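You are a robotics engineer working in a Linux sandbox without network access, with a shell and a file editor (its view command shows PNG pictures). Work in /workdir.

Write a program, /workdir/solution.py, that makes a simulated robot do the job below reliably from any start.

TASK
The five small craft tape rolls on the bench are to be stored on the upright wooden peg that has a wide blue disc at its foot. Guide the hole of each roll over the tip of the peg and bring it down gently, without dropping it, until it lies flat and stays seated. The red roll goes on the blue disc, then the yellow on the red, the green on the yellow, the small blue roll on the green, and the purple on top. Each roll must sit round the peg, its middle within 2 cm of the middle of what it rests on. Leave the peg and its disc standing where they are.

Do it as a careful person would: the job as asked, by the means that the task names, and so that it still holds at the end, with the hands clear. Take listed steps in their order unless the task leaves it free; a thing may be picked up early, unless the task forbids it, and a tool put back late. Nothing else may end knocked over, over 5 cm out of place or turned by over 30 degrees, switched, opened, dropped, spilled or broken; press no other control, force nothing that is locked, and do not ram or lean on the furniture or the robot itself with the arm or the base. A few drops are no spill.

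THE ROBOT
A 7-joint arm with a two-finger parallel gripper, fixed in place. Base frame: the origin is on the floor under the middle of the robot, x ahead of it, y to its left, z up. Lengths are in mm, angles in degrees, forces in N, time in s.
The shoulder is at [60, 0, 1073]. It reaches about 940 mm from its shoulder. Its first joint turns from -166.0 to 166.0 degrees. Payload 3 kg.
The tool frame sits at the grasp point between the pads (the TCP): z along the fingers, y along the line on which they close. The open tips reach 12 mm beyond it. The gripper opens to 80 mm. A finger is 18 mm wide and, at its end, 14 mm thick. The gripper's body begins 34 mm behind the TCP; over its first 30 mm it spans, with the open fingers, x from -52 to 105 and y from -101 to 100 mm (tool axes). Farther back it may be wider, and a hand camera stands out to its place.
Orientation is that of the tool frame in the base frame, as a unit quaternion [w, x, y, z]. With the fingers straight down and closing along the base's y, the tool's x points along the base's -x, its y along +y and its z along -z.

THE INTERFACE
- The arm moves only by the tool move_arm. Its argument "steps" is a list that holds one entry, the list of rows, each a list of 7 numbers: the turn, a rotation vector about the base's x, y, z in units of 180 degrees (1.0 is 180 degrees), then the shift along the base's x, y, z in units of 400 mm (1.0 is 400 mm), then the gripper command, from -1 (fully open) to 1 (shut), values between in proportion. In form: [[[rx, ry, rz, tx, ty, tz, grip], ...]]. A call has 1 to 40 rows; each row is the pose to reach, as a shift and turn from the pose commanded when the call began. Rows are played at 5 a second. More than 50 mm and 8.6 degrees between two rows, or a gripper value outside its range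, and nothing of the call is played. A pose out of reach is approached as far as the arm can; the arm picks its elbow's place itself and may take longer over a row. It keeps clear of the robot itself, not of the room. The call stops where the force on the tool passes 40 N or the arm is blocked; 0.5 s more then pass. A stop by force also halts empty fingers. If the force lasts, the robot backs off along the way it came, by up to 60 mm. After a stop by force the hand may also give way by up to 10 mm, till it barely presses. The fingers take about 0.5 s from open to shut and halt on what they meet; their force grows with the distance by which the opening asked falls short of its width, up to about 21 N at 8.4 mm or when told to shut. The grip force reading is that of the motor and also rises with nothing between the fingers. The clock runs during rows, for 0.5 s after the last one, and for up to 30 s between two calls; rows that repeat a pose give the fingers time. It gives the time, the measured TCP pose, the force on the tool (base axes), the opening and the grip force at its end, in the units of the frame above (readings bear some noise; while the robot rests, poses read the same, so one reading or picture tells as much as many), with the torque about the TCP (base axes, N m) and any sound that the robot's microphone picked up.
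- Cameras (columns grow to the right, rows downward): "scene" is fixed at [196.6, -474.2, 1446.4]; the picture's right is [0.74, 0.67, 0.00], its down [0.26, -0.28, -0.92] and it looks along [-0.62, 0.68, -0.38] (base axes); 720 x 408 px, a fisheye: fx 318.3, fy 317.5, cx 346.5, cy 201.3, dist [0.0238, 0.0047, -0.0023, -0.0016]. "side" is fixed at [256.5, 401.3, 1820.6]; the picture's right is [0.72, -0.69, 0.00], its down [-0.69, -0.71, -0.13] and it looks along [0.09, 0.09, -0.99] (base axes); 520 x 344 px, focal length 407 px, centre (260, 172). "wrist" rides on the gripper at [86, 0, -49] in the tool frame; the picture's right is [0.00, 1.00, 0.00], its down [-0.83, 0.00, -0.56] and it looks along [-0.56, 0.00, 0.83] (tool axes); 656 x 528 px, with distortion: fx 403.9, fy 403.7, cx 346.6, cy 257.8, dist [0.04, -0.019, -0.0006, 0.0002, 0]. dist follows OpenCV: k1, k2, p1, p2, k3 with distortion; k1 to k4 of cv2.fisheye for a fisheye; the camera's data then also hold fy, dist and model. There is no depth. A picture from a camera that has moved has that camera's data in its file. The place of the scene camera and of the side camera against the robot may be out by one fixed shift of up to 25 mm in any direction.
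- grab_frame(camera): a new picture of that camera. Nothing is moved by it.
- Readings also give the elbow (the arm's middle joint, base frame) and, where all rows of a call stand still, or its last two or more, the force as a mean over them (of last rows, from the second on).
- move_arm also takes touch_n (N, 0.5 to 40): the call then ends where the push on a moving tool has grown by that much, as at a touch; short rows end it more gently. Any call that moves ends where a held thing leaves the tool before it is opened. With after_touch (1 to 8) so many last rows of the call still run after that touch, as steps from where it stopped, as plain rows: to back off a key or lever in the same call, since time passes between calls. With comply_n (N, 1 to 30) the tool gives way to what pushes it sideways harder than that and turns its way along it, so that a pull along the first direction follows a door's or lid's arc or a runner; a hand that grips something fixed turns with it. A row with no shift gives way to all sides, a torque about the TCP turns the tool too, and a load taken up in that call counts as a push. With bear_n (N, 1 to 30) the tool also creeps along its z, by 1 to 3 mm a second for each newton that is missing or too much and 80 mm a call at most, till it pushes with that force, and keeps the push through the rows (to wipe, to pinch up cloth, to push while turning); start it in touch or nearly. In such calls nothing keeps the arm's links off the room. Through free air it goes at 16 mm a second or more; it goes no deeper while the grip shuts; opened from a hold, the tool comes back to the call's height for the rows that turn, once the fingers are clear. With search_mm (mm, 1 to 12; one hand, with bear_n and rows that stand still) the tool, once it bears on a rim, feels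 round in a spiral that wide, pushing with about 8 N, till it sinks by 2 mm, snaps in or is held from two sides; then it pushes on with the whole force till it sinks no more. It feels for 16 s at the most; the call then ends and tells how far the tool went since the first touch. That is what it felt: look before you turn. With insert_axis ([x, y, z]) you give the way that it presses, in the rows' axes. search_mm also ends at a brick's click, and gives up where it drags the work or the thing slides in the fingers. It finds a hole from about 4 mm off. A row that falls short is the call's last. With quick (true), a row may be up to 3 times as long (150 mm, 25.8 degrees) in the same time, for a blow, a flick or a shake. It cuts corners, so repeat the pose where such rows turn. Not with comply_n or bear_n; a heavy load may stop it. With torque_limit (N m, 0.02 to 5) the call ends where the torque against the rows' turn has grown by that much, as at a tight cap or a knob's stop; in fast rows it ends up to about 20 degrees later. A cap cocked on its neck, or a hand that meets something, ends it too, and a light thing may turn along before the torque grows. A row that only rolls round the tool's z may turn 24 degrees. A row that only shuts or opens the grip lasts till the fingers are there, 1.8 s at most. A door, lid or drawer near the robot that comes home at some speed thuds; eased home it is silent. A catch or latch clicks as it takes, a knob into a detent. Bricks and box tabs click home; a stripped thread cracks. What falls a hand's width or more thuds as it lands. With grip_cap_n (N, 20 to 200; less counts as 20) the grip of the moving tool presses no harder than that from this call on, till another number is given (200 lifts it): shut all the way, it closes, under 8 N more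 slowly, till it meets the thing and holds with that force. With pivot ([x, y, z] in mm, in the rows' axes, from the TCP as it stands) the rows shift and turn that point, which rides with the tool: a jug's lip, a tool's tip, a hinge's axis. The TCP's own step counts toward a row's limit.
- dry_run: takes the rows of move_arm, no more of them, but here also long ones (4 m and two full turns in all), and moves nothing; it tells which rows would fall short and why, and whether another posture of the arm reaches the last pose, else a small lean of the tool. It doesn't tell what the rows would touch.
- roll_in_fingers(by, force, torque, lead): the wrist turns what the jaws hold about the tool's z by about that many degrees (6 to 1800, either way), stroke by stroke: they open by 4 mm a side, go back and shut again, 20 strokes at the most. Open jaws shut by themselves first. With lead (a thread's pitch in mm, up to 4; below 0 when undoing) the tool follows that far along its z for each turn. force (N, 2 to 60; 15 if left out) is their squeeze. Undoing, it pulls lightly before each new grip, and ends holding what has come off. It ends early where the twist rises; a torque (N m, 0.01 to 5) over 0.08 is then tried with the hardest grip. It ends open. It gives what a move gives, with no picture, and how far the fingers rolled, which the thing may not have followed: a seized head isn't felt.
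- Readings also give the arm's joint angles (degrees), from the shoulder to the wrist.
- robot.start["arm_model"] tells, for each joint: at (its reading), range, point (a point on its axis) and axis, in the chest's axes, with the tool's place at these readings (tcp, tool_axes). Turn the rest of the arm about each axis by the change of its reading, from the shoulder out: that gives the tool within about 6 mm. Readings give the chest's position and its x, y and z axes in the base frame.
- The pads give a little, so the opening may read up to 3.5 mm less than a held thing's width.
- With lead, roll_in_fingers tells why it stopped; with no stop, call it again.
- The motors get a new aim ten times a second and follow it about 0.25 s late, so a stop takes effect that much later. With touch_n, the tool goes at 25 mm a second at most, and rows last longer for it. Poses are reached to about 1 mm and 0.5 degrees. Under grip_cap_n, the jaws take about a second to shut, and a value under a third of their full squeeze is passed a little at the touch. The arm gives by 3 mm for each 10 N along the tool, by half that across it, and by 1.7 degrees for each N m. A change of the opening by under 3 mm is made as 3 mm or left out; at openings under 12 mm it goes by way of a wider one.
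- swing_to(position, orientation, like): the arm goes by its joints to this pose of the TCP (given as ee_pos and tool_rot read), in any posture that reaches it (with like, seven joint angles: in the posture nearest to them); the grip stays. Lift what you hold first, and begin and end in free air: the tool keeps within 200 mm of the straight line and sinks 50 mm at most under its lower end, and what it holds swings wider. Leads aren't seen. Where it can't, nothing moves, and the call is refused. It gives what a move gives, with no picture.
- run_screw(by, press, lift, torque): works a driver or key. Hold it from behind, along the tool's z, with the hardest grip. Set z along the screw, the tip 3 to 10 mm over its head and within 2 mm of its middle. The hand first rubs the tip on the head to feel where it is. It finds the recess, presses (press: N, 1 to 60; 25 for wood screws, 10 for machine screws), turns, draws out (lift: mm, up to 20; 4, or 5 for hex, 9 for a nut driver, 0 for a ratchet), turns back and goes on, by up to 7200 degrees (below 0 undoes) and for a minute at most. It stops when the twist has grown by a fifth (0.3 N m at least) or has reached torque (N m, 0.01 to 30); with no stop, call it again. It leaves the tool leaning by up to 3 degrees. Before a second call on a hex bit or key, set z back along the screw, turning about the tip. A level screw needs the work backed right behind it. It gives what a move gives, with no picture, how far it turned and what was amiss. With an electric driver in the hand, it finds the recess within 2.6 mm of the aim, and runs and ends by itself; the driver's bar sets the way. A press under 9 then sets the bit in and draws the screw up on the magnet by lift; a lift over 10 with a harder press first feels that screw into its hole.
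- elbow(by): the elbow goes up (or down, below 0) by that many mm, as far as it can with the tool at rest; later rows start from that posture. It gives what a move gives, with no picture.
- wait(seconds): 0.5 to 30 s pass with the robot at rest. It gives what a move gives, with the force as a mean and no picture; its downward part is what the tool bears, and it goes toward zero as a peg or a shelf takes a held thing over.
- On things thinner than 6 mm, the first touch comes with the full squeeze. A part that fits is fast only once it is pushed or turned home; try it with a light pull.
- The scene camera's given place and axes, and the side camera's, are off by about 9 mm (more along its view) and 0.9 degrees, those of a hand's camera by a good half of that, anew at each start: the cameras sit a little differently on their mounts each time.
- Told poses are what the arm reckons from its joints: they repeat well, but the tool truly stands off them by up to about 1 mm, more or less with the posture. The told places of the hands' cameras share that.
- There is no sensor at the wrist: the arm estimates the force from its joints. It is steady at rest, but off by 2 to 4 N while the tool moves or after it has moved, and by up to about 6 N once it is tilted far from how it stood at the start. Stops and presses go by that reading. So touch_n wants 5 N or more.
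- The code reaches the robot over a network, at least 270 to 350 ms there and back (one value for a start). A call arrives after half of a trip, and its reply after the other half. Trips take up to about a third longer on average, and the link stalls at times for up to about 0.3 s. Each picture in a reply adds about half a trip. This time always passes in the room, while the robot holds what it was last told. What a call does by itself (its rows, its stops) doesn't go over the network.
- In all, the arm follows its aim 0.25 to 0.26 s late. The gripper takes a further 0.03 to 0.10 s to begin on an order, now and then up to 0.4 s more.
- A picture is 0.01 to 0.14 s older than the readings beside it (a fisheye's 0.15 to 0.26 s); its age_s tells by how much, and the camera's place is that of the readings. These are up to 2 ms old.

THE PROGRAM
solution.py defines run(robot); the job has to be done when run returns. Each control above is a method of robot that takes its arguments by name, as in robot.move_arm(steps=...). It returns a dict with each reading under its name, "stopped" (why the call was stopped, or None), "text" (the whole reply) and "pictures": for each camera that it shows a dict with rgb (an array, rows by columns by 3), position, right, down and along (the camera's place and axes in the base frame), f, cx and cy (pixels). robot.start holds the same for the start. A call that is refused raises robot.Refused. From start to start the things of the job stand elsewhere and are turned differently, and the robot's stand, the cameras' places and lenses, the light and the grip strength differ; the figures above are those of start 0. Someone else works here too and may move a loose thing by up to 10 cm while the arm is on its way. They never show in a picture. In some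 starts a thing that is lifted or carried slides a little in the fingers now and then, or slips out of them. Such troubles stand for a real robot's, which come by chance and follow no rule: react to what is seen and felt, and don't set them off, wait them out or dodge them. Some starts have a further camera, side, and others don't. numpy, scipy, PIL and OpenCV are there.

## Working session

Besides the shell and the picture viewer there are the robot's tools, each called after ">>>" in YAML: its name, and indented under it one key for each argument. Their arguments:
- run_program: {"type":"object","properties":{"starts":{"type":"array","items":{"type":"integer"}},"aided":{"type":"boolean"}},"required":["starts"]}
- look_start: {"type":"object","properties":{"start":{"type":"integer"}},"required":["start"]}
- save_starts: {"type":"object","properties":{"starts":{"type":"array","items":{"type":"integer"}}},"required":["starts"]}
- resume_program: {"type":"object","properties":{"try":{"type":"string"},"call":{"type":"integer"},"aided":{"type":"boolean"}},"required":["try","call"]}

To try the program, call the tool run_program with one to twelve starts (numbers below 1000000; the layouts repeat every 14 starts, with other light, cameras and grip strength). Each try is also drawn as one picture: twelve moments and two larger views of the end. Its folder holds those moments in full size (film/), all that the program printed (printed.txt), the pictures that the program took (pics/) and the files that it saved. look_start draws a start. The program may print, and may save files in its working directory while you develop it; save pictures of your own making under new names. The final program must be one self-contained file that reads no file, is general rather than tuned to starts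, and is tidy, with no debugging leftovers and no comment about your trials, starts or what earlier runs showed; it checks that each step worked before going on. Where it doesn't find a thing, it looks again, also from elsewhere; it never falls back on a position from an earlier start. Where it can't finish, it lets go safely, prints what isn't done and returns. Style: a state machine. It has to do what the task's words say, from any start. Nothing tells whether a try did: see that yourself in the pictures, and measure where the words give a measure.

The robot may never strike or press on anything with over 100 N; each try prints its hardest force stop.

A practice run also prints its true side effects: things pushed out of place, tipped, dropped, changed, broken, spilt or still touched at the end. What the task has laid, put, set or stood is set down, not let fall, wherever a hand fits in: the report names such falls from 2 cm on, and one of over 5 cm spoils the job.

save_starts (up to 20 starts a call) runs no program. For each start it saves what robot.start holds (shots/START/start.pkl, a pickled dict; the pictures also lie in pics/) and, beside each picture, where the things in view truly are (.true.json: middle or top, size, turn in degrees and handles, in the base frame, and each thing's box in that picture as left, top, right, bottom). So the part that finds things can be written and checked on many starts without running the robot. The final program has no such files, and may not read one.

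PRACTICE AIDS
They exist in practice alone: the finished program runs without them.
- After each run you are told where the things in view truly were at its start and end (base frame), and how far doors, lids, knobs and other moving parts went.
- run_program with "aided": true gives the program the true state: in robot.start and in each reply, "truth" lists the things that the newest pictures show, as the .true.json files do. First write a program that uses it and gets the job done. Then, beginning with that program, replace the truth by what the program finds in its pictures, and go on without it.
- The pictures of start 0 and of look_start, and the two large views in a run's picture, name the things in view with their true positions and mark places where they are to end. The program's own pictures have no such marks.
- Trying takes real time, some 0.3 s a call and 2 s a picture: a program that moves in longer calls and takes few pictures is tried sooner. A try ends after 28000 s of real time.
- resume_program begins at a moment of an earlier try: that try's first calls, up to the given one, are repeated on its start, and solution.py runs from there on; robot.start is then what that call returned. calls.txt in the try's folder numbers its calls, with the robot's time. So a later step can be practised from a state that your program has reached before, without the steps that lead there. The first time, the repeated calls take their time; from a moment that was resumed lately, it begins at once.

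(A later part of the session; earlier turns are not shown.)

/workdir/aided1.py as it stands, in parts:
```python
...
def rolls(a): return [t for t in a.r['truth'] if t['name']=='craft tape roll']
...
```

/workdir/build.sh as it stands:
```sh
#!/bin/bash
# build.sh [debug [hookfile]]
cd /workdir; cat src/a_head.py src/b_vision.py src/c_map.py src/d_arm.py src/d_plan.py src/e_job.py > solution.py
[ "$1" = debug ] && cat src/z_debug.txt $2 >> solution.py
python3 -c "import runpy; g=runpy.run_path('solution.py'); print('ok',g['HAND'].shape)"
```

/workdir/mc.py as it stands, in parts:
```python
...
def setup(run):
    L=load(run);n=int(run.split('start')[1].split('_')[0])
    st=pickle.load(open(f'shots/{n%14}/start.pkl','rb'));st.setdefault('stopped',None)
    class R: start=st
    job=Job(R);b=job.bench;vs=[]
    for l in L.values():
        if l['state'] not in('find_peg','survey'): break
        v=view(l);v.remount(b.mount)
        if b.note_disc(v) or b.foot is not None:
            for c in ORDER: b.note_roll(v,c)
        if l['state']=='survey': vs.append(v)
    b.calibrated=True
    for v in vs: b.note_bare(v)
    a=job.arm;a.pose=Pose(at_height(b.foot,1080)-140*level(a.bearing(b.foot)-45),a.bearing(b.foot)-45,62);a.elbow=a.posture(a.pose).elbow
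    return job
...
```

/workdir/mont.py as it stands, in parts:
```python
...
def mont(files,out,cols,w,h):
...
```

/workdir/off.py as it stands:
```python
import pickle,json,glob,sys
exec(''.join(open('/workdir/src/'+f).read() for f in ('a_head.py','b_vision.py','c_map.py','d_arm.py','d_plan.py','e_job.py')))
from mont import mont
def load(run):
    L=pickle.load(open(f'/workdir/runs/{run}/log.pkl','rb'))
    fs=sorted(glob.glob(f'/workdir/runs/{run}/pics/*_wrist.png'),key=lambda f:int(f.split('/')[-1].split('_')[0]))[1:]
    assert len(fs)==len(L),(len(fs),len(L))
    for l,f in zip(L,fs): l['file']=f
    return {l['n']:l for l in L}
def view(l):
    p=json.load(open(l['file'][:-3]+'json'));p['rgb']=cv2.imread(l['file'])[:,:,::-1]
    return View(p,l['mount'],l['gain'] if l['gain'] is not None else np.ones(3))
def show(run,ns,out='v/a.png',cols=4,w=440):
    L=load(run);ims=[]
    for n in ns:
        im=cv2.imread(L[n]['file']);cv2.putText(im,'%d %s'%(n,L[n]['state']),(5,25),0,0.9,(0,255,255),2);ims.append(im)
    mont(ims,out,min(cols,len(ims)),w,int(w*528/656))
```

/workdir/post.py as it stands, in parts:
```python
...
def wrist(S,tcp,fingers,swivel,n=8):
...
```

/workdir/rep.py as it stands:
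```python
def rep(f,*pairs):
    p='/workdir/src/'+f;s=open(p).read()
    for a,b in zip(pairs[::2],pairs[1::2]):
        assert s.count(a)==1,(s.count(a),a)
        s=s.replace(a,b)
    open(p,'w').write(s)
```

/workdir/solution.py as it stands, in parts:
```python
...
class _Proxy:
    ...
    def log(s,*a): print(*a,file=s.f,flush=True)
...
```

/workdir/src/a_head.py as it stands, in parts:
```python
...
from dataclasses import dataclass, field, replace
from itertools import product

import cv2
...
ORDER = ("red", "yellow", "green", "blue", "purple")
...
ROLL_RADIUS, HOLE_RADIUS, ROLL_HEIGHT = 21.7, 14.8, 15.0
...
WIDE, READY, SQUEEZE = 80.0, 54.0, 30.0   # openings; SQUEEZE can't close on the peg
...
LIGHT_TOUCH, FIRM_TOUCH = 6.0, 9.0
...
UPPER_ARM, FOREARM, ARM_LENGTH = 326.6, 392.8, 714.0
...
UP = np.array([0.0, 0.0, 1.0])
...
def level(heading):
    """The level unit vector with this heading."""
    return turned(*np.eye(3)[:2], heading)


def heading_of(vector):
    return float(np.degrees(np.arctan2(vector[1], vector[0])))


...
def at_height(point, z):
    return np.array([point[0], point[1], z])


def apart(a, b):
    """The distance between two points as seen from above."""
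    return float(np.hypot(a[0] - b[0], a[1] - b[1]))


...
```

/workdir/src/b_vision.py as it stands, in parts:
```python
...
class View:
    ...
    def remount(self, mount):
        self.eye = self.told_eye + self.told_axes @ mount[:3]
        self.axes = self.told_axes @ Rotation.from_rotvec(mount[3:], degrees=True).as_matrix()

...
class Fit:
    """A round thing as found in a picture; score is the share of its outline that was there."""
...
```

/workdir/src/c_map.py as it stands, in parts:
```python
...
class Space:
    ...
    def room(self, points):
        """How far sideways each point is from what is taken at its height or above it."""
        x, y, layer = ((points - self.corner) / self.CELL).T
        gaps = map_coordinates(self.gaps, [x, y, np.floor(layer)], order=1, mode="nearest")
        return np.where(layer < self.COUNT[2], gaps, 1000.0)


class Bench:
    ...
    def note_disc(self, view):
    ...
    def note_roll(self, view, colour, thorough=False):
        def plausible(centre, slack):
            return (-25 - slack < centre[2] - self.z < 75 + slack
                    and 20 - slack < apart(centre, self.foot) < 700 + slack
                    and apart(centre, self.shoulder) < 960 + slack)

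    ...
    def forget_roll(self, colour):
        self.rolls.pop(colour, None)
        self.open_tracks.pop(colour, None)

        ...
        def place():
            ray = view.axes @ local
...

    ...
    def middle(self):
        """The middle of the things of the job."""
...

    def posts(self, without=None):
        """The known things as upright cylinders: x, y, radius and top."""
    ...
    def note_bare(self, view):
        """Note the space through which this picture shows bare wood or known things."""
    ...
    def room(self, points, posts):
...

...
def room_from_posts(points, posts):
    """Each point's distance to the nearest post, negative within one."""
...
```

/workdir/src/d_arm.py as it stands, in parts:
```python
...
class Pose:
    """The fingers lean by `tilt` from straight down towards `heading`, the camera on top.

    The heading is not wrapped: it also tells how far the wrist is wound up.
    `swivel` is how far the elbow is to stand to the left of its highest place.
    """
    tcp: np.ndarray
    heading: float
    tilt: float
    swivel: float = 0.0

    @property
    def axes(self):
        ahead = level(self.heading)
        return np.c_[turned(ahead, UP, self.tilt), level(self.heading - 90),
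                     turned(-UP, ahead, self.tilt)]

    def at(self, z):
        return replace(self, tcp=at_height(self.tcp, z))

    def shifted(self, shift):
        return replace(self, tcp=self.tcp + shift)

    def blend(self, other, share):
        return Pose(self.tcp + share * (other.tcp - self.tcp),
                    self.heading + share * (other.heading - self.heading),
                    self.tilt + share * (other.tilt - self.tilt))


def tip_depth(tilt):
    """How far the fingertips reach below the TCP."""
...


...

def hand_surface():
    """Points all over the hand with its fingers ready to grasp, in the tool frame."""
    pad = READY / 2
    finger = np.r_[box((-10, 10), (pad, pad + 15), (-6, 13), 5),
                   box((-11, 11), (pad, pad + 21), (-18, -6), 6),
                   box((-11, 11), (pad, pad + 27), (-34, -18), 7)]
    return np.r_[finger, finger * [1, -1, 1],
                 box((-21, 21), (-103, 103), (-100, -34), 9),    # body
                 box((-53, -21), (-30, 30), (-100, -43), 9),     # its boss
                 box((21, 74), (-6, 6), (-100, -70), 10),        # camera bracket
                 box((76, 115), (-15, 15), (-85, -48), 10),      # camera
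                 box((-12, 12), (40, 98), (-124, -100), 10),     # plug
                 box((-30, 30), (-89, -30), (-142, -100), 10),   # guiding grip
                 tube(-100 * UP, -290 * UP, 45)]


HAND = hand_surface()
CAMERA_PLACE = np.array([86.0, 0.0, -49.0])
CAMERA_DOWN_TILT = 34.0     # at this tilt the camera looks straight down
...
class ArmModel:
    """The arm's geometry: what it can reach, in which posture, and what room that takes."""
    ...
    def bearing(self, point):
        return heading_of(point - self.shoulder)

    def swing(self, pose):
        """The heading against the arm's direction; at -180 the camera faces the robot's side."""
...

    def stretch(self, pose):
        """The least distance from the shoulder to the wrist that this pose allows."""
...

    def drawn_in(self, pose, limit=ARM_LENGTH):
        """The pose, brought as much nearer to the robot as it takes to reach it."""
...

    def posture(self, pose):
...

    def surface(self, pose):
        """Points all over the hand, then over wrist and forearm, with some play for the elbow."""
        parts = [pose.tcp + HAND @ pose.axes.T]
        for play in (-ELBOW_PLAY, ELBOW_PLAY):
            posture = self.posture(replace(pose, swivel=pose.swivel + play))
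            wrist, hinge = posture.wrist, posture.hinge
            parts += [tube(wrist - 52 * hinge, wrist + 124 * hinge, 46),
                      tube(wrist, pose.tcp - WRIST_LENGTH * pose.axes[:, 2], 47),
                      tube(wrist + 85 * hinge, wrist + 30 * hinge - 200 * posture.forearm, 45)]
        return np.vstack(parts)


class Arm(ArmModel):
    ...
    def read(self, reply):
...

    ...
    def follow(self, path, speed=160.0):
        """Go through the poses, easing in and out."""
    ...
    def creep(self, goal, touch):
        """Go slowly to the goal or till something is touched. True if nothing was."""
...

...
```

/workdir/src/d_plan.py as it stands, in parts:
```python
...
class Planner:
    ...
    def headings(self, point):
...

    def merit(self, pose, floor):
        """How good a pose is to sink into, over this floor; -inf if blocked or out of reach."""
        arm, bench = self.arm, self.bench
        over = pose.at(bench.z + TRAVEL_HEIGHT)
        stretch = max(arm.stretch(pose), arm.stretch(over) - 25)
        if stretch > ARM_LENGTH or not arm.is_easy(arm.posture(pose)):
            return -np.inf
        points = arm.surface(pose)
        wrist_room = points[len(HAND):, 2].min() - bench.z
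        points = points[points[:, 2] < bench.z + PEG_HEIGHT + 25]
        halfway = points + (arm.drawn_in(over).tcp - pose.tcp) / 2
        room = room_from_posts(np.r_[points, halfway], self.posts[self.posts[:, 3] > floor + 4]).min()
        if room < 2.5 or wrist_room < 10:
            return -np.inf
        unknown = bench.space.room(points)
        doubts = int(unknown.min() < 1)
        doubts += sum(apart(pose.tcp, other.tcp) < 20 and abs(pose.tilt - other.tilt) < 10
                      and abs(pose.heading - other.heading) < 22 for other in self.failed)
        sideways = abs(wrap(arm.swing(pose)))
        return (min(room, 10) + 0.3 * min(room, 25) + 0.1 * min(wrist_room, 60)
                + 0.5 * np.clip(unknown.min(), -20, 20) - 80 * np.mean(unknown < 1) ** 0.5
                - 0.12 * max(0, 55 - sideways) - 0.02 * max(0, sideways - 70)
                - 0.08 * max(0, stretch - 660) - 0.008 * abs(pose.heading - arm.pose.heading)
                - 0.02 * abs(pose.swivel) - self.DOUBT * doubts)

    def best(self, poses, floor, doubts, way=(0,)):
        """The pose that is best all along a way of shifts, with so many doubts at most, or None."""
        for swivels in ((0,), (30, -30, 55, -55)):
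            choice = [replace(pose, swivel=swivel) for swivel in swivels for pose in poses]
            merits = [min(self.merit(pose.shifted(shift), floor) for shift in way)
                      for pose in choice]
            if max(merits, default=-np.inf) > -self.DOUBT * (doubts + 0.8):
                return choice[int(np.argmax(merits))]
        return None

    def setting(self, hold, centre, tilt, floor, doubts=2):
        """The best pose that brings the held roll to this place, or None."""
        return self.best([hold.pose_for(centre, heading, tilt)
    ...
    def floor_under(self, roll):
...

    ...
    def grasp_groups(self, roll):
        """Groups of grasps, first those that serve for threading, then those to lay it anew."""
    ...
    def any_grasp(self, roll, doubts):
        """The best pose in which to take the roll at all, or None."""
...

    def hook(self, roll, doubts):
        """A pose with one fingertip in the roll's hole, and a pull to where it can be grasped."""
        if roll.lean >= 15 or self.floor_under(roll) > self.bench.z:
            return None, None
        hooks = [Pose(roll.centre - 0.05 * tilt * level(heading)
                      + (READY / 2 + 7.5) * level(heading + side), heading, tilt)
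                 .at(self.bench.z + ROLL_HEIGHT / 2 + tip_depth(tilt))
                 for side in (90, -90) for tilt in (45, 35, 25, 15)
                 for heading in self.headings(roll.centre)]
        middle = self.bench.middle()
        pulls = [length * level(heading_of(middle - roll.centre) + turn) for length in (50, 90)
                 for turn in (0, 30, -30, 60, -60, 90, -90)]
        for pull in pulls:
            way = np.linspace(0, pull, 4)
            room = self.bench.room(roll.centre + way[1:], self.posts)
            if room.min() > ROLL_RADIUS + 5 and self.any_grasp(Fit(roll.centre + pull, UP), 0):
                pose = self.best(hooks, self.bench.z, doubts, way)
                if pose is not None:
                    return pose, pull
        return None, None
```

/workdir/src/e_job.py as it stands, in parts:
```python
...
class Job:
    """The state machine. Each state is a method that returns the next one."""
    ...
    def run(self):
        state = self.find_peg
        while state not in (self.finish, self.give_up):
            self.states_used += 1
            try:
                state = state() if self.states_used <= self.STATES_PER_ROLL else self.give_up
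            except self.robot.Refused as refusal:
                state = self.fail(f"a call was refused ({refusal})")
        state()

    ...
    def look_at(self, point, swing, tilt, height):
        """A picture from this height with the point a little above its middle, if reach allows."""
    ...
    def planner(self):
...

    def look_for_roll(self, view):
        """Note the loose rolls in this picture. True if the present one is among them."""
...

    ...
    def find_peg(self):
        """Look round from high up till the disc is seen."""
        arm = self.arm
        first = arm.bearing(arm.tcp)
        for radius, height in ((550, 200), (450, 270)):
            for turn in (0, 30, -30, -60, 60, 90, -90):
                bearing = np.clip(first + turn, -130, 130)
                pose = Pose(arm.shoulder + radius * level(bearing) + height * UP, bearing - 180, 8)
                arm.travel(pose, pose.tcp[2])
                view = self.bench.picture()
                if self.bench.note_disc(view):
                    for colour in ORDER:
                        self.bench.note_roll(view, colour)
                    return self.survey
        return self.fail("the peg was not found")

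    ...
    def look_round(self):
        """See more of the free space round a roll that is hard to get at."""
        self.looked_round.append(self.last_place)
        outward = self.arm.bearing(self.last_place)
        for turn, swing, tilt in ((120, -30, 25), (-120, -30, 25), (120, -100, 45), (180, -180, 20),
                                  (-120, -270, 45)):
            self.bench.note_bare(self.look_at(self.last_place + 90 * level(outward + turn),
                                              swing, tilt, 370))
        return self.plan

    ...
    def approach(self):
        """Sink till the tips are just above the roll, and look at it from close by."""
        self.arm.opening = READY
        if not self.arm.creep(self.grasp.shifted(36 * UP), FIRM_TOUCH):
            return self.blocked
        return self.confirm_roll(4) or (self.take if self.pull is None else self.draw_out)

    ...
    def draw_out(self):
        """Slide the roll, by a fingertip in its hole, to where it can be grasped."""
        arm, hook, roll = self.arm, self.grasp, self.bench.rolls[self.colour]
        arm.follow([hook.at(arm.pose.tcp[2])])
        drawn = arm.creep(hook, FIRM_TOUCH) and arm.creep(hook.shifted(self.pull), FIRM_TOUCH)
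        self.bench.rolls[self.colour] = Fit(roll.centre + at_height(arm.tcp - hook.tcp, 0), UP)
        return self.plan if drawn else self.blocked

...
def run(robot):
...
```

View /workdir/runs/014_start28/film.png

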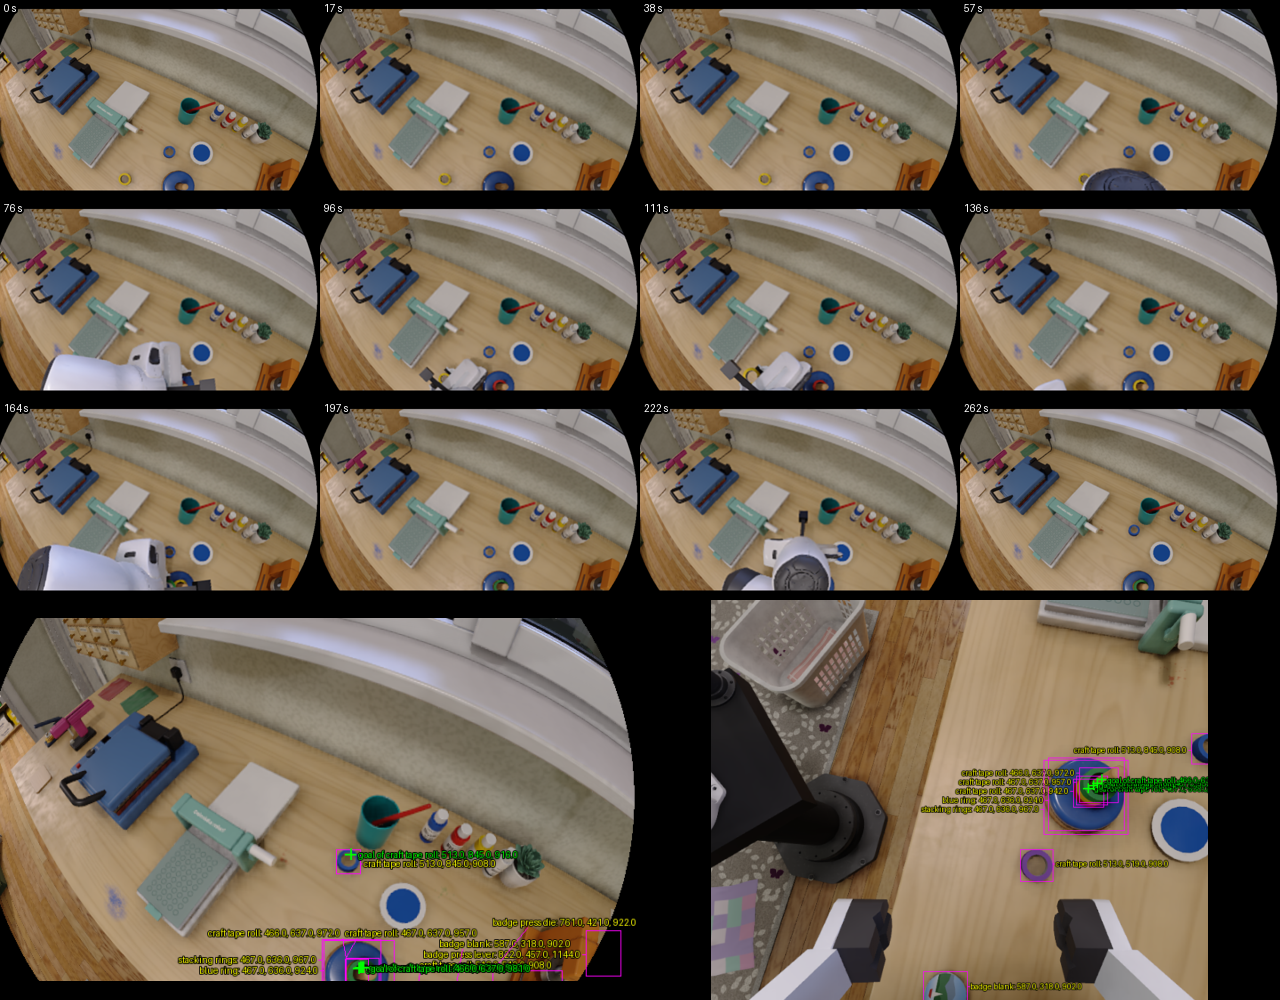

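```bash
cd /workdir && cat > moved.py <<'E'
import sys,glob,pickle,numpy as np
for d in sorted(glob.glob('runs/0[01]*')):
    if d[5:8]<'007': continue
    try: L=pickle.load(open(d+'/log.pkl','rb'))
    except Exception: continue
    prev=None;out=[];ring=None
    for l in L:
        ts=[t for t in (l['truth'] or []) if t['name']=='craft tape roll']
        if len(ts)!=5: continue
        c=np.array([t['centre'] for t in ts])
        if prev is not None:
            for k in range(5):
                if abs(c[k,2]-908)<3 and abs(prev[k,2]-908)<3 and np.linalg.norm(c[k]-prev[k])>3:
                    out.append('%s@%d roll%d piled%d %s->%s d=%.0f r=%.0f'%(l['state'],l['n'],k,l['piled'],prev[k,:2],c[k,:2],np.linalg.norm(c[k]-prev[k]),np.hypot(c[k,0]-60,c[k,1])))
        prev=c
    print(d[5:],out)
E
python3 moved.py | grep -v '\[\]$'; python3 - <<'E'
exec(open('/workdir/off.py').read())
st=pickle.load(open('shots/0/start.pkl','rb'));m=ArmModel(st);print(m.joint_ranges)
for L in (714,718):
  for op in (54,80):
    for tilt in (35,43,50,55,60):
        best=[]
        for sw in range(-70,1,5):
            for r in range(960,800,-1):
                p=Pose(np.array([60+r,0,907.5+tip_depth(tilt)]),sw,tilt)
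                if m.stretch(p)<=L: break
            c=p.tcp+0.05*tilt*level(sw)+(op/2+7.5)*level(sw+90)
            best.append((round(apart(c,m.shoulder)),sw,r))
        print(L,op,tilt,max(best),'straight',best[-1])
E
```

```text
007_start1 ['approach@76 roll3 piled3 [551. 699.]->[535. 771.] d=74 r=906']
008_start14 ['approach@76 roll3 piled3 [471. 767.]->[526. 779.] d=56 r=908']
008_start15 ['hover@92 roll3 piled3 [551. 699.]->[421. 614.] d=155 r=712']
011_start0 ['hover@89 roll3 piled3 [471. 767.]->[312. 661.] d=191 r=707']
011_start14 ['hover@92 roll3 piled3 [471. 767.]->[311. 661.] d=192 r=707']
012_start14 ['hover@25 roll3 piled3 [526. 779.]->[481. 786.] d=46 r=892']
013_start14 ['hover@53 roll3 piled3 [526. 779.]->[501. 780.] d=25 r=896', 'look_round@61 roll3 piled3 [501. 780.]->[458. 762.] d=47 r=860', 'hover@87 roll3 piled3 [458. 762.]->[335. 652.] d=165 r=708']
014_start28 ['approach@91 roll3 piled3 [471. 767.]->[513. 845.] d=89 r=959']
[[-164.  164.]
 [ -99.   99.]
 [-164.  164.]
 [   6.  174.]
 [-164.  164.]
 [ -33.  179.]
 [-209.  119.]]
714 54 35 (912, -15, 901) straight (906, 0, 904)
714 54 43 (926, -15, 914) straight (920, 0, 917)
714 54 50 (934, -20, 919) straight (927, 0, 924)
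714 54 55 (938, -20, 923) straight (929, 0, 926)
714 54 60 (941, -25, 923) straight (930, 0, 926)
714 80 35 (918, -25, 895) straight (907, 0, 904)
714 80 43 (931, -25, 908) straight (920, 0, 917)
714 80 50 (939, -20, 919) straight (928, 0, 924)
714 80 55 (944, -30, 917) straight (930, 0, 926)
714 80 60 (947, -25, 923) straight (930, 0, 926)
718 54 35 (916, -15, 905) straight (910, 0, 908)
718 54 43 (930, -15, 918) straight (924, 0, 921)
718 54 50 (938, -20, 923) straight (931, 0, 928)
718 54 55 (942, -20, 927) straight (933, 0, 930)
718 54 60 (945, -25, 927) straight (934, 0, 930)
718 80 35 (922, -25, 899) straight (911, 0, 908)
718 80 43 (935, -25, 912) straight (924, 0, 921)
718 80 50 (943, -20, 923) straight (932, 0, 928)
718 80 55 (948, -30, 921) straight (934, 0, 930)
718 80 60 (951, -25, 927) straight (934, 0, 930)
```

```bash
cd /workdir && cat > rp.py <<'E'
# replay a run's pictures up to call n, to rebuild the map
from off import *
import time
def replay(run,upto):
    L=load(run);n=int(run.split('start')[1].split('_')[0])
    st=pickle.load(open(f'shots/{n%14}/start.pkl','rb'));st.setdefault('stopped',None)
    class R: start=st
    job=Job(R);b=job.bench;vs=[]
    for l in L.values():
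        if l['n']>upto: break
        v=view(l);v.remount(b.mount);s=l['state']
        if s in('find_peg','survey'):
            if b.note_disc(v) or b.foot is not None:
                for c in ORDER: b.note_roll(v,c)
            if s=='survey': vs.append(v)
            continue
        if not b.calibrated:
            b.calibrated=True
            for u in vs: b.note_bare(u)
        b.piled=l['piled']
        for c in ORDER[:b.piled]: b.forget_roll(c)
        if s in('hover','approach','search'): b.note_disc(v);job.look_for_roll(v)
        elif s=='look_round': b.note_bare(v)
    a=job.arm;a.pose=Pose(at_height(b.foot,1080)-140*level(a.bearing(b.foot)-45),a.bearing(b.foot)-45,62);a.elbow=a.posture(a.pose).elbow
    return job
def draw(job,poses=(),k=4):
    b=job.bench;sp=b.space
    H=(sp.gaps<0).sum(2).T[::-1];im=cv2.applyColorMap((H*22+(H>0)*30).astype(np.uint8),cv2.COLORMAP_BONE);im=cv2.resize(im,None,fx=k,fy=k,interpolation=0)
    px=lambda p:(int((p[0]-sp.corner[0]+2)/4*k),int(240*k-(p[1]-sp.corner[1]+2)/4*k))
    for x,y,r,t in b.posts(): cv2.circle(im,px((x,y)),int(r/4*k),(255,100,0),1)
    for p in poses:
        pts=job.arm.surface(p);pts=pts[pts[:,2]<b.z+150];u=sp.room(pts)
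        for q,w in zip(pts,u): cv2.circle(im,px(q),0 if w>=1 else 2,(0,200,0) if w>=1 else (0,0,255),-1)
    return im,px
E
cat > t.py <<'E'
from rp import *
job=replay('014_start28',84);b=job.bench;pl=job.planner();roll=b.rolls['blue']
g=pl.any_grasp(roll,1);print(job.arm.swing(g),g,pl.merit(g,b.z))
for grp in pl.grasp_groups(roll):
    h=pl.best(grp,b.z,1)
    if h: print(h.tilt,job.arm.swing(h),h.swivel,pl.merit(h,b.z));g=h if h.tilt==20 else g
im,_=draw(job,[g]);cv2.imwrite('v/a.png',im)
show('014_start28',[76,78,80,82,84,88],'v/b.png',3)
E
python3 t.py
```

```text
-15.051318852390871 Pose(tcp=array([468.48472622, 764.71486595, 917.15745726]), heading=np.float64(46.83594722844797), tilt=30, swivel=0) -202.63017984682395
30 -15.051318852390871 0 -202.63017984682395
```

View /workdir/v/a.png

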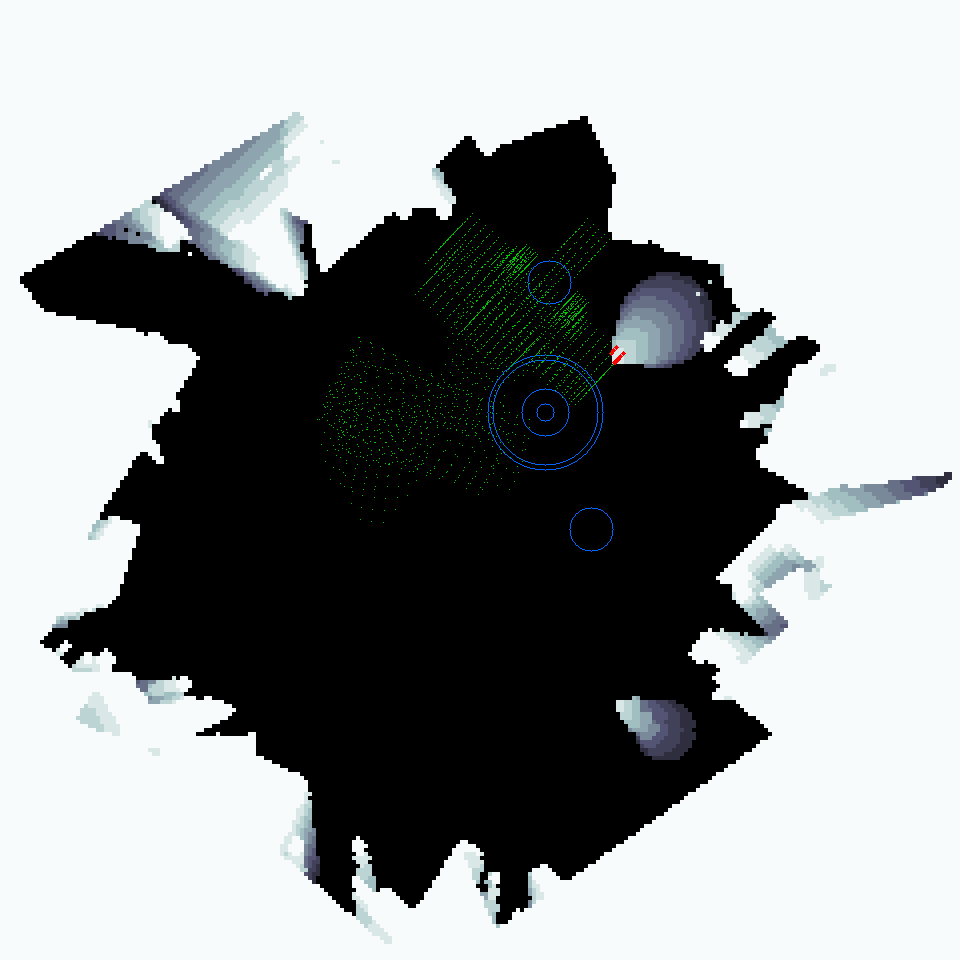

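View /workdir/v/b.png

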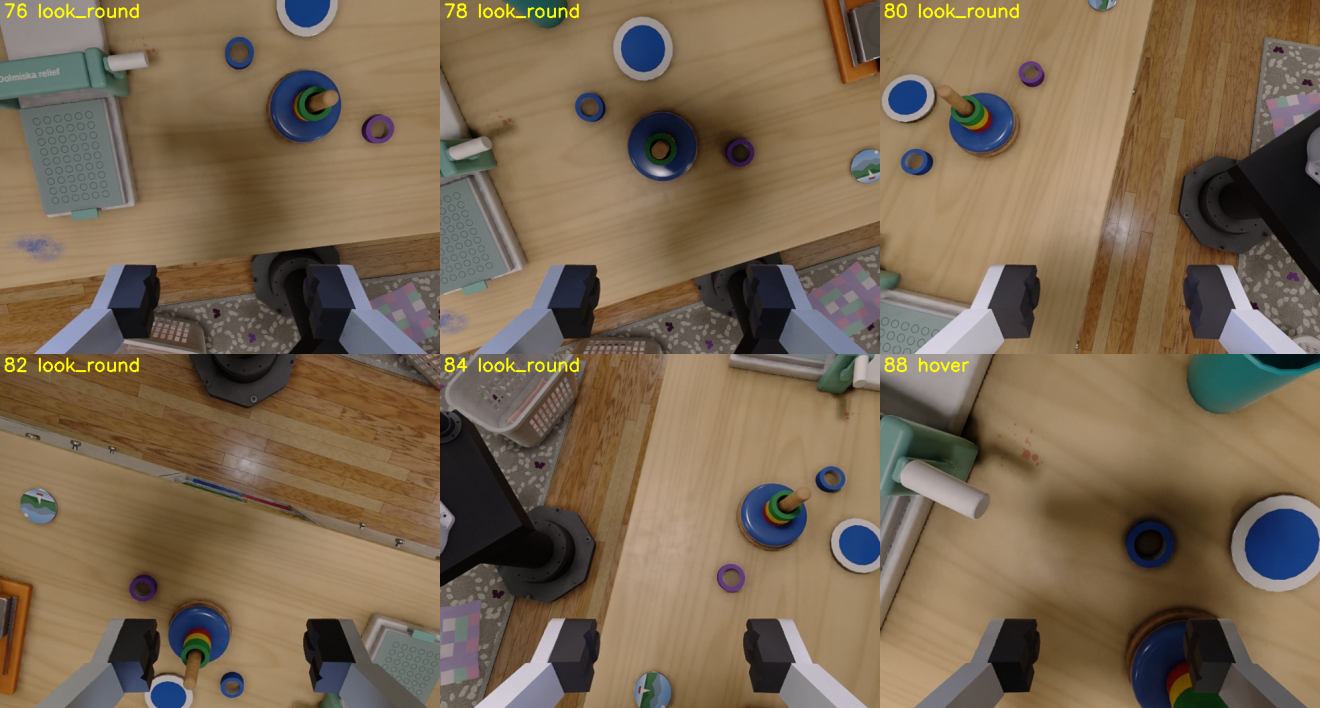

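```bash
cd /workdir && sed -i "s/elif s=='look_round': b.note_bare(v)/elif s in('look_round','inspect','sight'): b.note_bare(v)/" rp.py && cat > t.py <<'E'
from rp import *
ims=[]
for run,n in(('014_start28',74),('014_start28',84),('011_start1',75),('014_start28',101)):
    job=replay(run,n);b=job.bench;b.piled=3;b.forget_roll('green');pl=job.planner();roll=b.rolls['blue']
    g=pl.any_grasp(roll,0) or pl.any_grasp(roll,1);print(g and (job.arm.swing(g),g,pl.merit(g,b.z)))
    ims.append(draw(job,[g] if g else [])[0])
mont(ims,'v/a.png',2,640,640)
E
python3 t.py
```

```text
(np.float64(-15.051318852390871), Pose(tcp=array([468.48472622, 764.71486595, 917.15745726]), heading=np.float64(46.83594722844797), tilt=30, swivel=0), np.float64(-214.5052381653073))
(np.float64(-15.051318852390871), Pose(tcp=array([468.48472622, 764.71486595, 917.15745726]), heading=np.float64(46.83594722844797), tilt=30, swivel=0), np.float64(-201.2488281966161))
(np.float64(-55.1650278920834), Pose(tcp=array([547.91360838, 700.00545114, 917.08138599]), heading=np.float64(-0.03701677224142941), tilt=30, swivel=0), np.float64(15.466214357330744))
None
```

View /workdir/v/a.png

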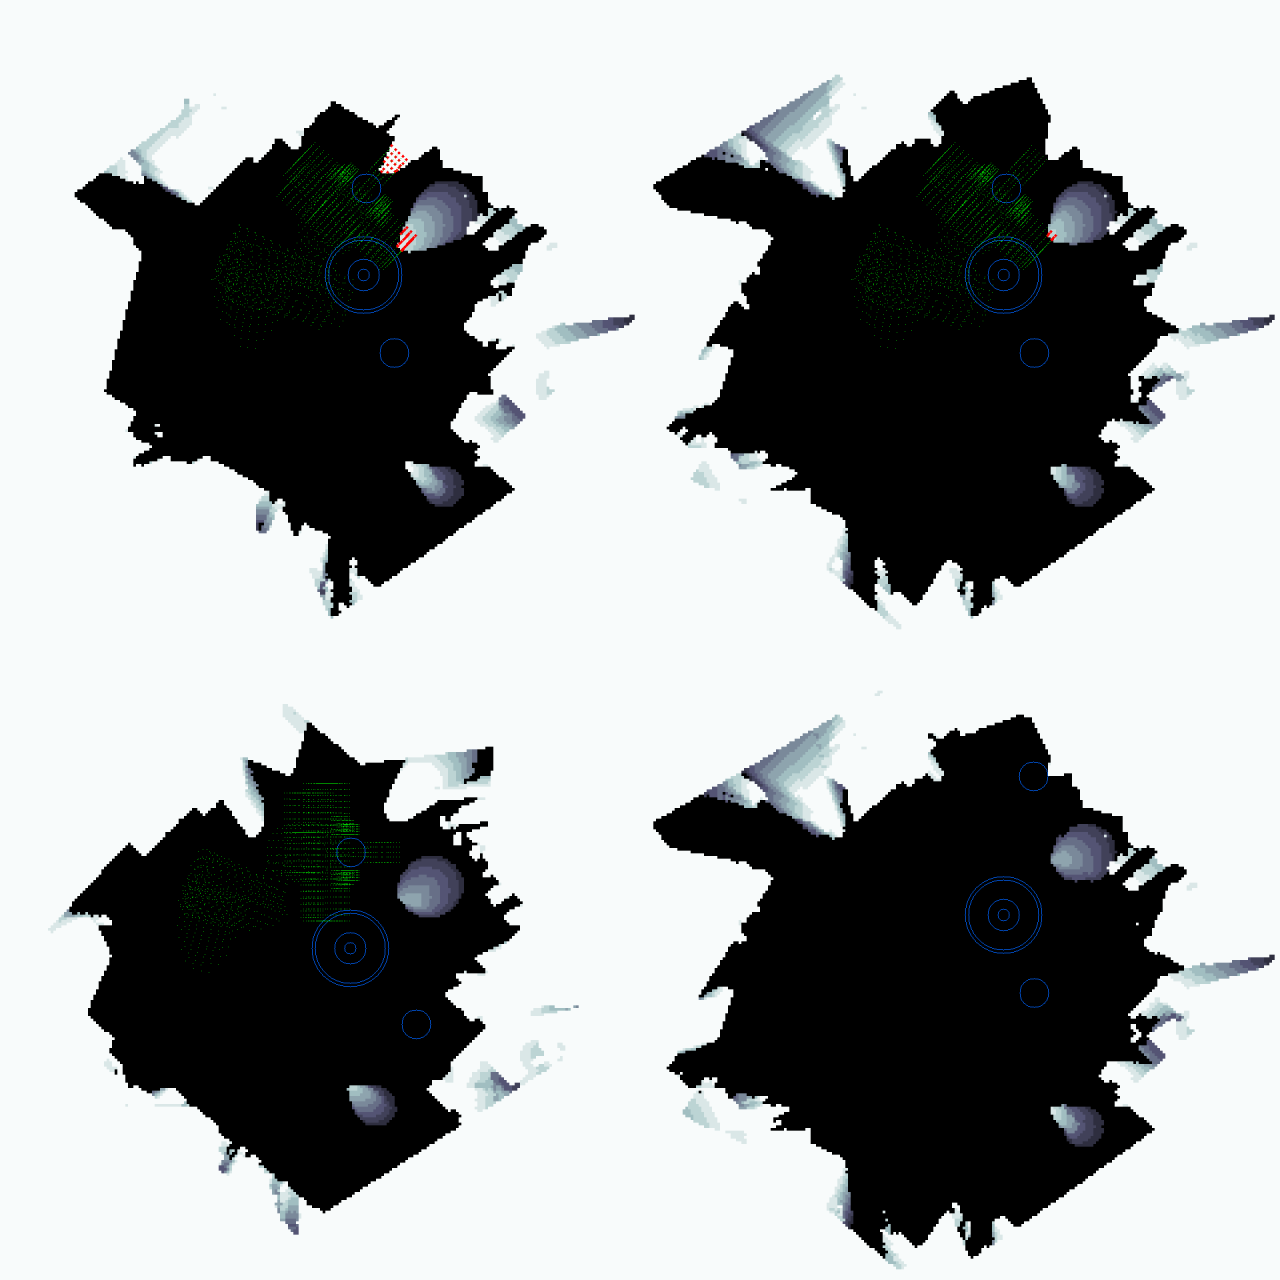

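```bash
cd /workdir && python3 - <<'E'
from rep import rep
rep('a_head.py','from itertools import product\n','from functools import lru_cache\nfrom itertools import product\n')
rep('d_arm.py','''    `swivel` is how far the elbow is to stand to the left of its highest place.
''','''    A planned pose also tells how far the elbow is to `swivel` to the left of its
    highest place, and the fingers' `opening`.
''','''    swivel: float = 0.0
''','''    swivel: float = 0.0
    opening: float = READY
''','''def hand_surface():
    """Points all over the hand with its fingers ready to grasp, in the tool frame."""
    pad = READY / 2
''','''@lru_cache(maxsize=None)
def hand_surface(opening):
    """Points all over the hand, in the tool frame."""
    pad = opening / 2
''','HAND = hand_surface()\n','',
'''    def surface(self, pose):
        """Points all over the hand, then over wrist and forearm, with some play for the elbow."""
        parts = [pose.tcp + HAND @ pose.axes.T]
''','''    def wrist_surface(self, pose):
        """Points all over wrist and forearm, with some play for the elbow."""
        parts = []
''')
rep('d_plan.py','''        points = arm.surface(pose)
        wrist_room = points[len(HAND):, 2].min() - bench.z
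''','''        wrist = arm.wrist_surface(pose)
        wrist_room = wrist[:, 2].min() - bench.z
        points = np.r_[wrist, pose.tcp + hand_surface(pose.opening) @ pose.axes.T]
''','''        for swivels in ((0,), (30, -30, 55, -55)):
            choice = [replace(pose, swivel=swivel) for swivel in swivels for pose in poses]
            merits = [min(self.merit(pose.shifted(shift), floor) for shift in way)
                      for pose in choice]
            if max(merits, default=-np.inf) > -self.DOUBT * (doubts + 0.8):
                return choice[int(np.argmax(merits))]
        return None
''','''        for swivels in ((0,), (30, -30, 55, -55)):
            choice = [(np.inf, replace(pose, swivel=swivel)) for swivel in swivels for pose in poses]
            for shift in way:
                rated = [(min(merit, self.merit(pose.shifted(shift), floor)), pose)
                         for merit, pose in choice]
                choice = [entry for entry in rated if entry[0] > -self.DOUBT * (doubts + 0.8)]
            if choice:
                return max(choice, key=lambda entry: entry[0])[1]
        return None
''')
s=open('src/d_plan.py').read()
s=s[:s.index('    def hook(self')]+'''    def hooks(self, roll):
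        """Poses with one fingertip in the roll's hole: in its middle, or as near as reach allows."""
        for side, tilt, heading in product((90, -90), (57, 45, 35, 25, 15),
                                           self.headings(roll.centre)):
            tcp = roll.centre - 2 * level(heading) + (WIDE / 2 + 7.5) * level(heading + side)
            pose = Pose(tcp + tip_depth(tilt) * UP, heading, tilt, opening=WIDE)
            if self.arm.stretch(pose) < ARM_LENGTH + HOLE_RADIUS:
                yield self.arm.drawn_in(pose)

    def pulls(self, roll):
        """Free ways to slide the roll: first to where it can be grasped, then just nearer."""
        def is_free(pull):
            way = roll.centre + np.linspace(0, pull, 6)[2:]
            return self.bench.room(way, self.posts).min() > ROLL_RADIUS + 5

        homeward = heading_of(self.bench.middle() - roll.centre)
        for length, turn in product((50, 90, 130), (0, 30, -30, 60, -60, 90, -90)):
            pull = length * level(homeward + turn)
            if is_free(pull) and self.any_grasp(Fit(roll.centre + pull, UP), 0):
                yield pull
        nearer = (-35 * level(self.arm.bearing(roll.centre) + turn) for turn in (0, 30, -30))
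        yield from filter(is_free, nearer)

    def hook(self, roll, doubts):
        """The best pose in which to hook the roll and the pull that goes with it, or two Nones."""
        if roll.lean < 15 and self.floor_under(roll) == self.bench.z:
            hooks = list(self.hooks(roll))
            for pull in self.pulls(roll):
                pose = self.best(hooks, self.bench.z, doubts, np.linspace(0, pull, 6))
                if pose is not None:
                    return pose, pull
        return None, None

'''
open('src/d_plan.py','w').write(s)
rep('e_job.py','''        for turn, swing, tilt in ((120, -30, 25), (-120, -30, 25), (120, -100, 45), (180, -180, 20),
                                  (-120, -270, 45)):
            self.bench.note_bare(self.look_at(self.last_place + 90 * level(outward + turn),
                                              swing, tilt, 370))
''','''        for turn, swing, tilt in ((-50, -20, 48), (50, -20, 48), (120, -60, 30), (180, -180, 20),
                                  (-120, -270, 45)):
            point = self.last_place + 130 * level(outward + turn)
            self.bench.note_bare(self.look_at(point, swing, tilt, 370))
''','''        self.arm.opening = READY
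        if not self.arm.creep''','''        self.arm.opening = self.grasp.opening
        if not self.arm.creep''',
'''        drawn = arm.creep(hook, FIRM_TOUCH) and arm.creep(hook.shifted(self.pull), FIRM_TOUCH)
        self.bench.rolls[self.colour] = Fit(roll.centre + at_height(arm.tcp - hook.tcp, 0), UP)
''','''        arm.creep(hook, LIGHT_TOUCH)
        if arm.tcp[2] > hook.tcp[2] + ROLL_HEIGHT / 2:
            return self.blocked
        drawn = arm.creep(arm.pose.shifted(self.pull), FIRM_TOUCH)
        self.bench.rolls[self.colour] = Fit(roll.centre + at_height(arm.tcp - hook.tcp, 0), UP)
''','''            self.bench.note_disc(view)
            if all(is_on_peg''','''            self.bench.note_disc(view)
            self.bench.note_bare(view)
            if all(is_on_peg''')
rep('c_map.py','apart(centre, self.shoulder) < 960 + slack','apart(centre, self.shoulder) < 980 + slack')
E
sed -i "s/print('ok',g\['HAND'\].shape)/print('ok')/" build.sh
sed -i "s/pts=job.arm.surface(p);/pts=np.r_[job.arm.wrist_surface(p),p.tcp+hand_surface(p.opening)@p.axes.T];/; s/'inspect','sight'/'inspect'/" rp.py
cat > t.py <<'E'
from rp import *
job=replay('014_start28',101);b=job.bench;pl=job.planner();roll=b.rolls['blue'];print(roll,apart(roll.centre,b.shoulder))
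hs=list(pl.hooks(roll));print([(round(job.arm.swing(h)),h.tilt,[round(pl.merit(replace(h,swivel=s),b.z),0) for s in (0,30,-30,55,-55)],round(job.arm.stretch(h.at(1080)))) for h in hs])
t=time.time();print([p.round() for p in pl.pulls(roll)],time.time()-t)
for d in range(3):
    g,pull=pl.hook(roll,d);print(g,pull,time.time()-t)
    if g: break
cv2.imwrite('v/a.png',draw(job,[g] if g else hs[:1])[0])
E
python3 t.py
```

```text
Fit(centre=array([511.91118569, 844.99351977, 907.34671309]), axis=array([0., 0., 1.]), score=0.9479166666666666) 958.1590575146749
[(-332, 57, [-inf, -inf, -inf, -inf, -inf], 711), (-327, 57, [-inf, -inf, -inf, -inf, -inf], 713), (-33, 57, [-inf, -inf, -inf, -inf, -inf], 713), (-28, 57, [-inf, -inf, -inf, -inf, -inf], 711), (-22, 57, [-inf, -inf, -inf, -inf, -inf], 710)]
[array([-55., -71.,  -0.]), array([ -79., -103.,   -0.]), array([-120.,  -49.,   -0.]), array([-17., -31.,  -0.]), array([-30., -18.,  -0.])] 3.758410692214966
None None 7.663581132888794
None None 11.593859910964966
None None 15.504945516586304
```

```bash
cd /workdir && cat > t.py <<'E'
from rp import *
job=replay('014_start28',101);b=job.bench;pl=job.planner();roll=b.rolls['blue'];a=job.arm
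for h in pl.hooks(roll):
  for s in (0,30,-30,55,-55,80,-80):
    p=replace(h,swivel=s);q=a.posture(p);w=a.wrist_surface(p);hd=p.tcp+hand_surface(80.)@p.axes.T
    print(round(a.swing(h)),s,'stretch %.0f span %.0f'%(a.stretch(p),q.span),q.joints.round(),'wz %.0f'%w[:,2].min(),'room %.0f %.0f'%(room_from_posts(w,pl.posts).min(),room_from_posts(hd,pl.posts).min()))
E
python3 t.py
```

```text
-332 0 stretch 713 span 717 [ 63.  75.  -0.  37.  59.  28. 107.] wz 941 room -6 -4
-332 30 stretch 713 span 718 [ 73.  78. -31.  35.  90.  36. 105.] wz 947 room -6 -4
-332 -30 stretch 713 span 714 [ 51.  76.  31.  41.  20.  20. 118.] wz 924 room -13 -4
-332 55 stretch 713 span 717 [ 79.  83. -55.  36. 113.  43. 106.] wz 944 room -6 -4
-332 -55 stretch 713 span 714 [ 43.  84.  55.  41. -20.  20. 135.] wz 912 room -20 -4
-332 80 stretch 713 span 716 [ 84.  91. -79.  38. 135.  49. 110.] wz 938 room -5 -4
-332 -80 stretch 713 span 716 [ 40.  94.  78.  37. -54.  26. 145.] wz 909 room -22 -4
-327 0 stretch 714 span 717 [ 62.  75.  -0.  36.  61.  33. 103.] wz 948 room -8 -6
-327 30 stretch 714 span 718 [ 72.  78. -31.  34.  91.  41. 101.] wz 952 room -7 -6
-327 -30 stretch 714 span 715 [ 50.  76.  31.  40.  24.  26. 112.] wz 933 room -15 -6
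-327 55 stretch 714 span 717 [ 78.  83. -55.  35. 114.  48. 102.] wz 949 room -8 -6
-327 -55 stretch 714 span 714 [ 42.  84.  55.  41. -13.  25. 126.] wz 919 room -22 -6
-327 80 stretch 714 span 716 [ 82.  91. -79.  38. 136.  54. 106.] wz 943 room -8 -6
-327 -80 stretch 714 span 716 [ 39.  93.  78.  37. -46.  30. 136.] wz 913 room -21 -6
-33 0 stretch 714 span 717 [  62.   75.   -0.   36.  -61.   33. -103.] wz 889 room -3 -4
-33 30 stretch 714 span 715 [  73.   76.  -31.   40.  -24.   26. -112.] wz 879 room -3 -4
-33 -30 stretch 714 span 718 [  52.   78.   31.   34.  -91.   41. -101.] wz 892 room -2 -4
-33 55 stretch 714 span 714 [  82.   84.  -55.   41.   13.   25. -126.] wz 873 room 7 -4
-33 -55 stretch 714 span 717 [  46.   83.   55.   35. -114.   48. -102.] wz 890 room -1 -4
-33 80 stretch 714 span 716 [  85.   93.  -78.   37.   46.   30. -136.] wz 872 room 10 -4
-33 -80 stretch 714 span 716 [  42.   91.   79.   38. -136.   54. -106.] wz 886 room -3 -4
-28 0 stretch 713 span 717 [  60.   75.   -0.   37.  -59.   28. -107.] wz 885 room -7 1
-28 30 stretch 713 span 714 [  73.   76.  -31.   41.  -20.   20. -118.] wz 875 room -7 1
-28 -30 stretch 713 span 718 [  51.   78.   31.   35.  -90.   36. -105.] wz 888 room -4 1
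-28 55 stretch 713 span 714 [  81.   84.  -55.   41.   20.   20. -135.] wz 873 room 0 1
-28 -55 stretch 713 span 717 [  44.   83.   55.   36. -113.   43. -106.] wz 886 room -5 1
-28 80 stretch 713 span 716 [  84.   94.  -78.   37.   54.   26. -145.] wz 874 room -1 1
-28 -80 stretch 713 span 716 [  40.   91.   79.   38. -135.   49. -110.] wz 882 room -8 1
-22 0 stretch 714 span 717 [  59.   76.   -0.   36.  -55.   23. -114.] wz 879 room -6 11
-22 30 stretch 714 span 714 [  72.   77.  -31.   41.  -13.   16. -128.] wz 872 room -8 11
-22 -30 stretch 714 span 718 [  50.   79.   30.   34.  -86.   31. -112.] wz 882 room -7 11
-22 55 stretch 714 span 715 [  80.   86.  -54.   39.   29.   18. -147.] wz 873 room -8 11
-22 -55 stretch 714 span 718 [  44.   84.   55.   34. -110.   37. -112.] wz 881 room -7 11
-22 80 stretch 714 span 717 [  82.   95.  -78.   35.   61.   24. -154.] wz 880 room -7 11
-22 -80 stretch 714 span 717 [  40.   92.   79.   37. -132.   44. -116.] wz 878 room -6 11
```

```bash
cd /workdir && cat > hooks/reach.txt <<'E'
def _hook(n,job,P):
    a=job.arm
    if n!='find_peg': return
    a.follow([Pose(a.shoulder+550*level(40)+150*UP,40-140,20),Pose(a.shoulder+700*level(120)+0*UP,120-15,50)])
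    for r in (880,910,915,920,923,926,929,932):
        p=Pose(at_height(a.shoulder+r*level(120),923),120-15,50)
        ok=a.creep(p,9) if r>880 else a.follow([p])
        print(r,ok,'r %.1f z %.1f tilt %.1f'%(apart(a.tcp,a.shoulder),a.tcp[2],np.degrees(np.arctan2(a.axes[2, 0], -a.axes[2, 2]))),'span %.1f'%a.posture(p).span,P.last['joint angles'],P.last['contact_force'],a.stopped)
    job.STATES_PER_ROLL=0
    raise P.Refused('test over')
E
./build.sh debug hooks/reach.txt
```

```text
ok
```

>>> run_program:
  starts: [10]
  aided: true

```text
start 10: the program ran to its end; ended at 28 s after 11 calls; force stops 0; side effects: none; picture: runs/015_start10/film.png
truly, at the start (base frame, mm): craft tape roll middle [525.0, 194.0, 908.0], turned -99.0 degrees; blue ring middle [680.0, 120.0, 924.0], turned 180.0 degrees; craft tape roll middle [472.0, 310.0, 908.0], turned -102.0 degrees; craft tape roll middle [548.0, 77.0, 907.0], turned 96.0 degrees; craft tape roll middle [642.0, 283.0, 908.0], turned 152.0 degrees; craft tape roll middle [611.0, 0.0, 908.0], turned -88.0 degrees; stacking rings middle [680.0, 120.0, 967.0], turned -180.0 degrees; embossing roller pattern flap middle [647.0, 480.0, 938.0], turned to -0.0 degrees (shut 0.0, open 110.0); embossing roller platform middle [650.0, 480.0, 929.0], slid to 0.0 (shut 0.0, open 220.0); badge blank middle [540.0, -190.0, 902.0], turned -90.0 degrees
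truly, at the end (base frame, mm): craft tape roll middle [525.0, 194.0, 908.0], turned -99.0 degrees; blue ring middle [680.0, 120.0, 924.0], turned 180.0 degrees; craft tape roll middle [472.0, 310.0, 908.0], turned -102.0 degrees; craft tape roll middle [548.0, 77.0, 907.0], turned 96.0 degrees; craft tape roll middle [642.0, 283.0, 908.0], turned 152.0 degrees; craft tape roll middle [611.0, 0.0, 908.0], turned -88.0 degrees
truly, parts that move: embossing roller pattern flap turns from 0 (shut) to 110 (open) degrees: -0 at the start, -0 to -0 on the way, -0 at the end; embossing roller platform slides from 0 (shut) to 220 (open) mm: 0 at the start, 0 to 0 on the way, 0 at the end
880 True r 879.9 z 923.3 tilt 50.0 span 682.4 [98.5, 65.4, 35.6, 61.1, -89.1, 26.9, -111.4] [1.9, 0.3, 0.0] None
910 True r 910.0 z 922.7 tilt 50.0 span 705.8 [102.9, 74.8, 38.7, 45.3, -83.1, 29.5, -123.4] [1.3, -0.5, -0.7] None
915 True r 914.8 z 923.2 tilt 50.0 span 709.9 [104.2, 76.9, 39.5, 41.5, -81.8, 30.2, -126.1] [1.6, -0.7, -0.7] None
920 True r 919.3 z 922.8 tilt 50.0 span 714.1 [105.8, 79.5, 40.5, 36.6, -80.2, 30.9, -129.5] [1.8, 0.6, -0.2] None
923 True r 923.2 z 922.4 tilt 50.0 span 716.6 [107.7, 82.3, 41.6, 31.3, -78.6, 31.8, -133.1] [1.4, 0.1, -0.3] None
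926 True r 924.7 z 922.8 tilt 49.9 span 719.0 [110.2, 84.6, 40.8, 25.7, -74.5, 32.5, -137.0] [1.6, -0.6, 0.3] None
929 False r 924.6 z 923.0 tilt 50.1 span 721.7 [108.4, 84.7, 45.7, 27.4, -80.6, 33.1, -135.3] [1.0, -0.2, -1.0] None
932 False r 925.0 z 921.8 tilt 50.1 span 724.7 [109.8, 86.4, 46.0, 23.9, -79.0, 33.3, -137.8] [1.5, -0.5, -1.9] None
Not done: a call was refused (test over). Not on the peg: red, yellow, green, blue, purple.
```

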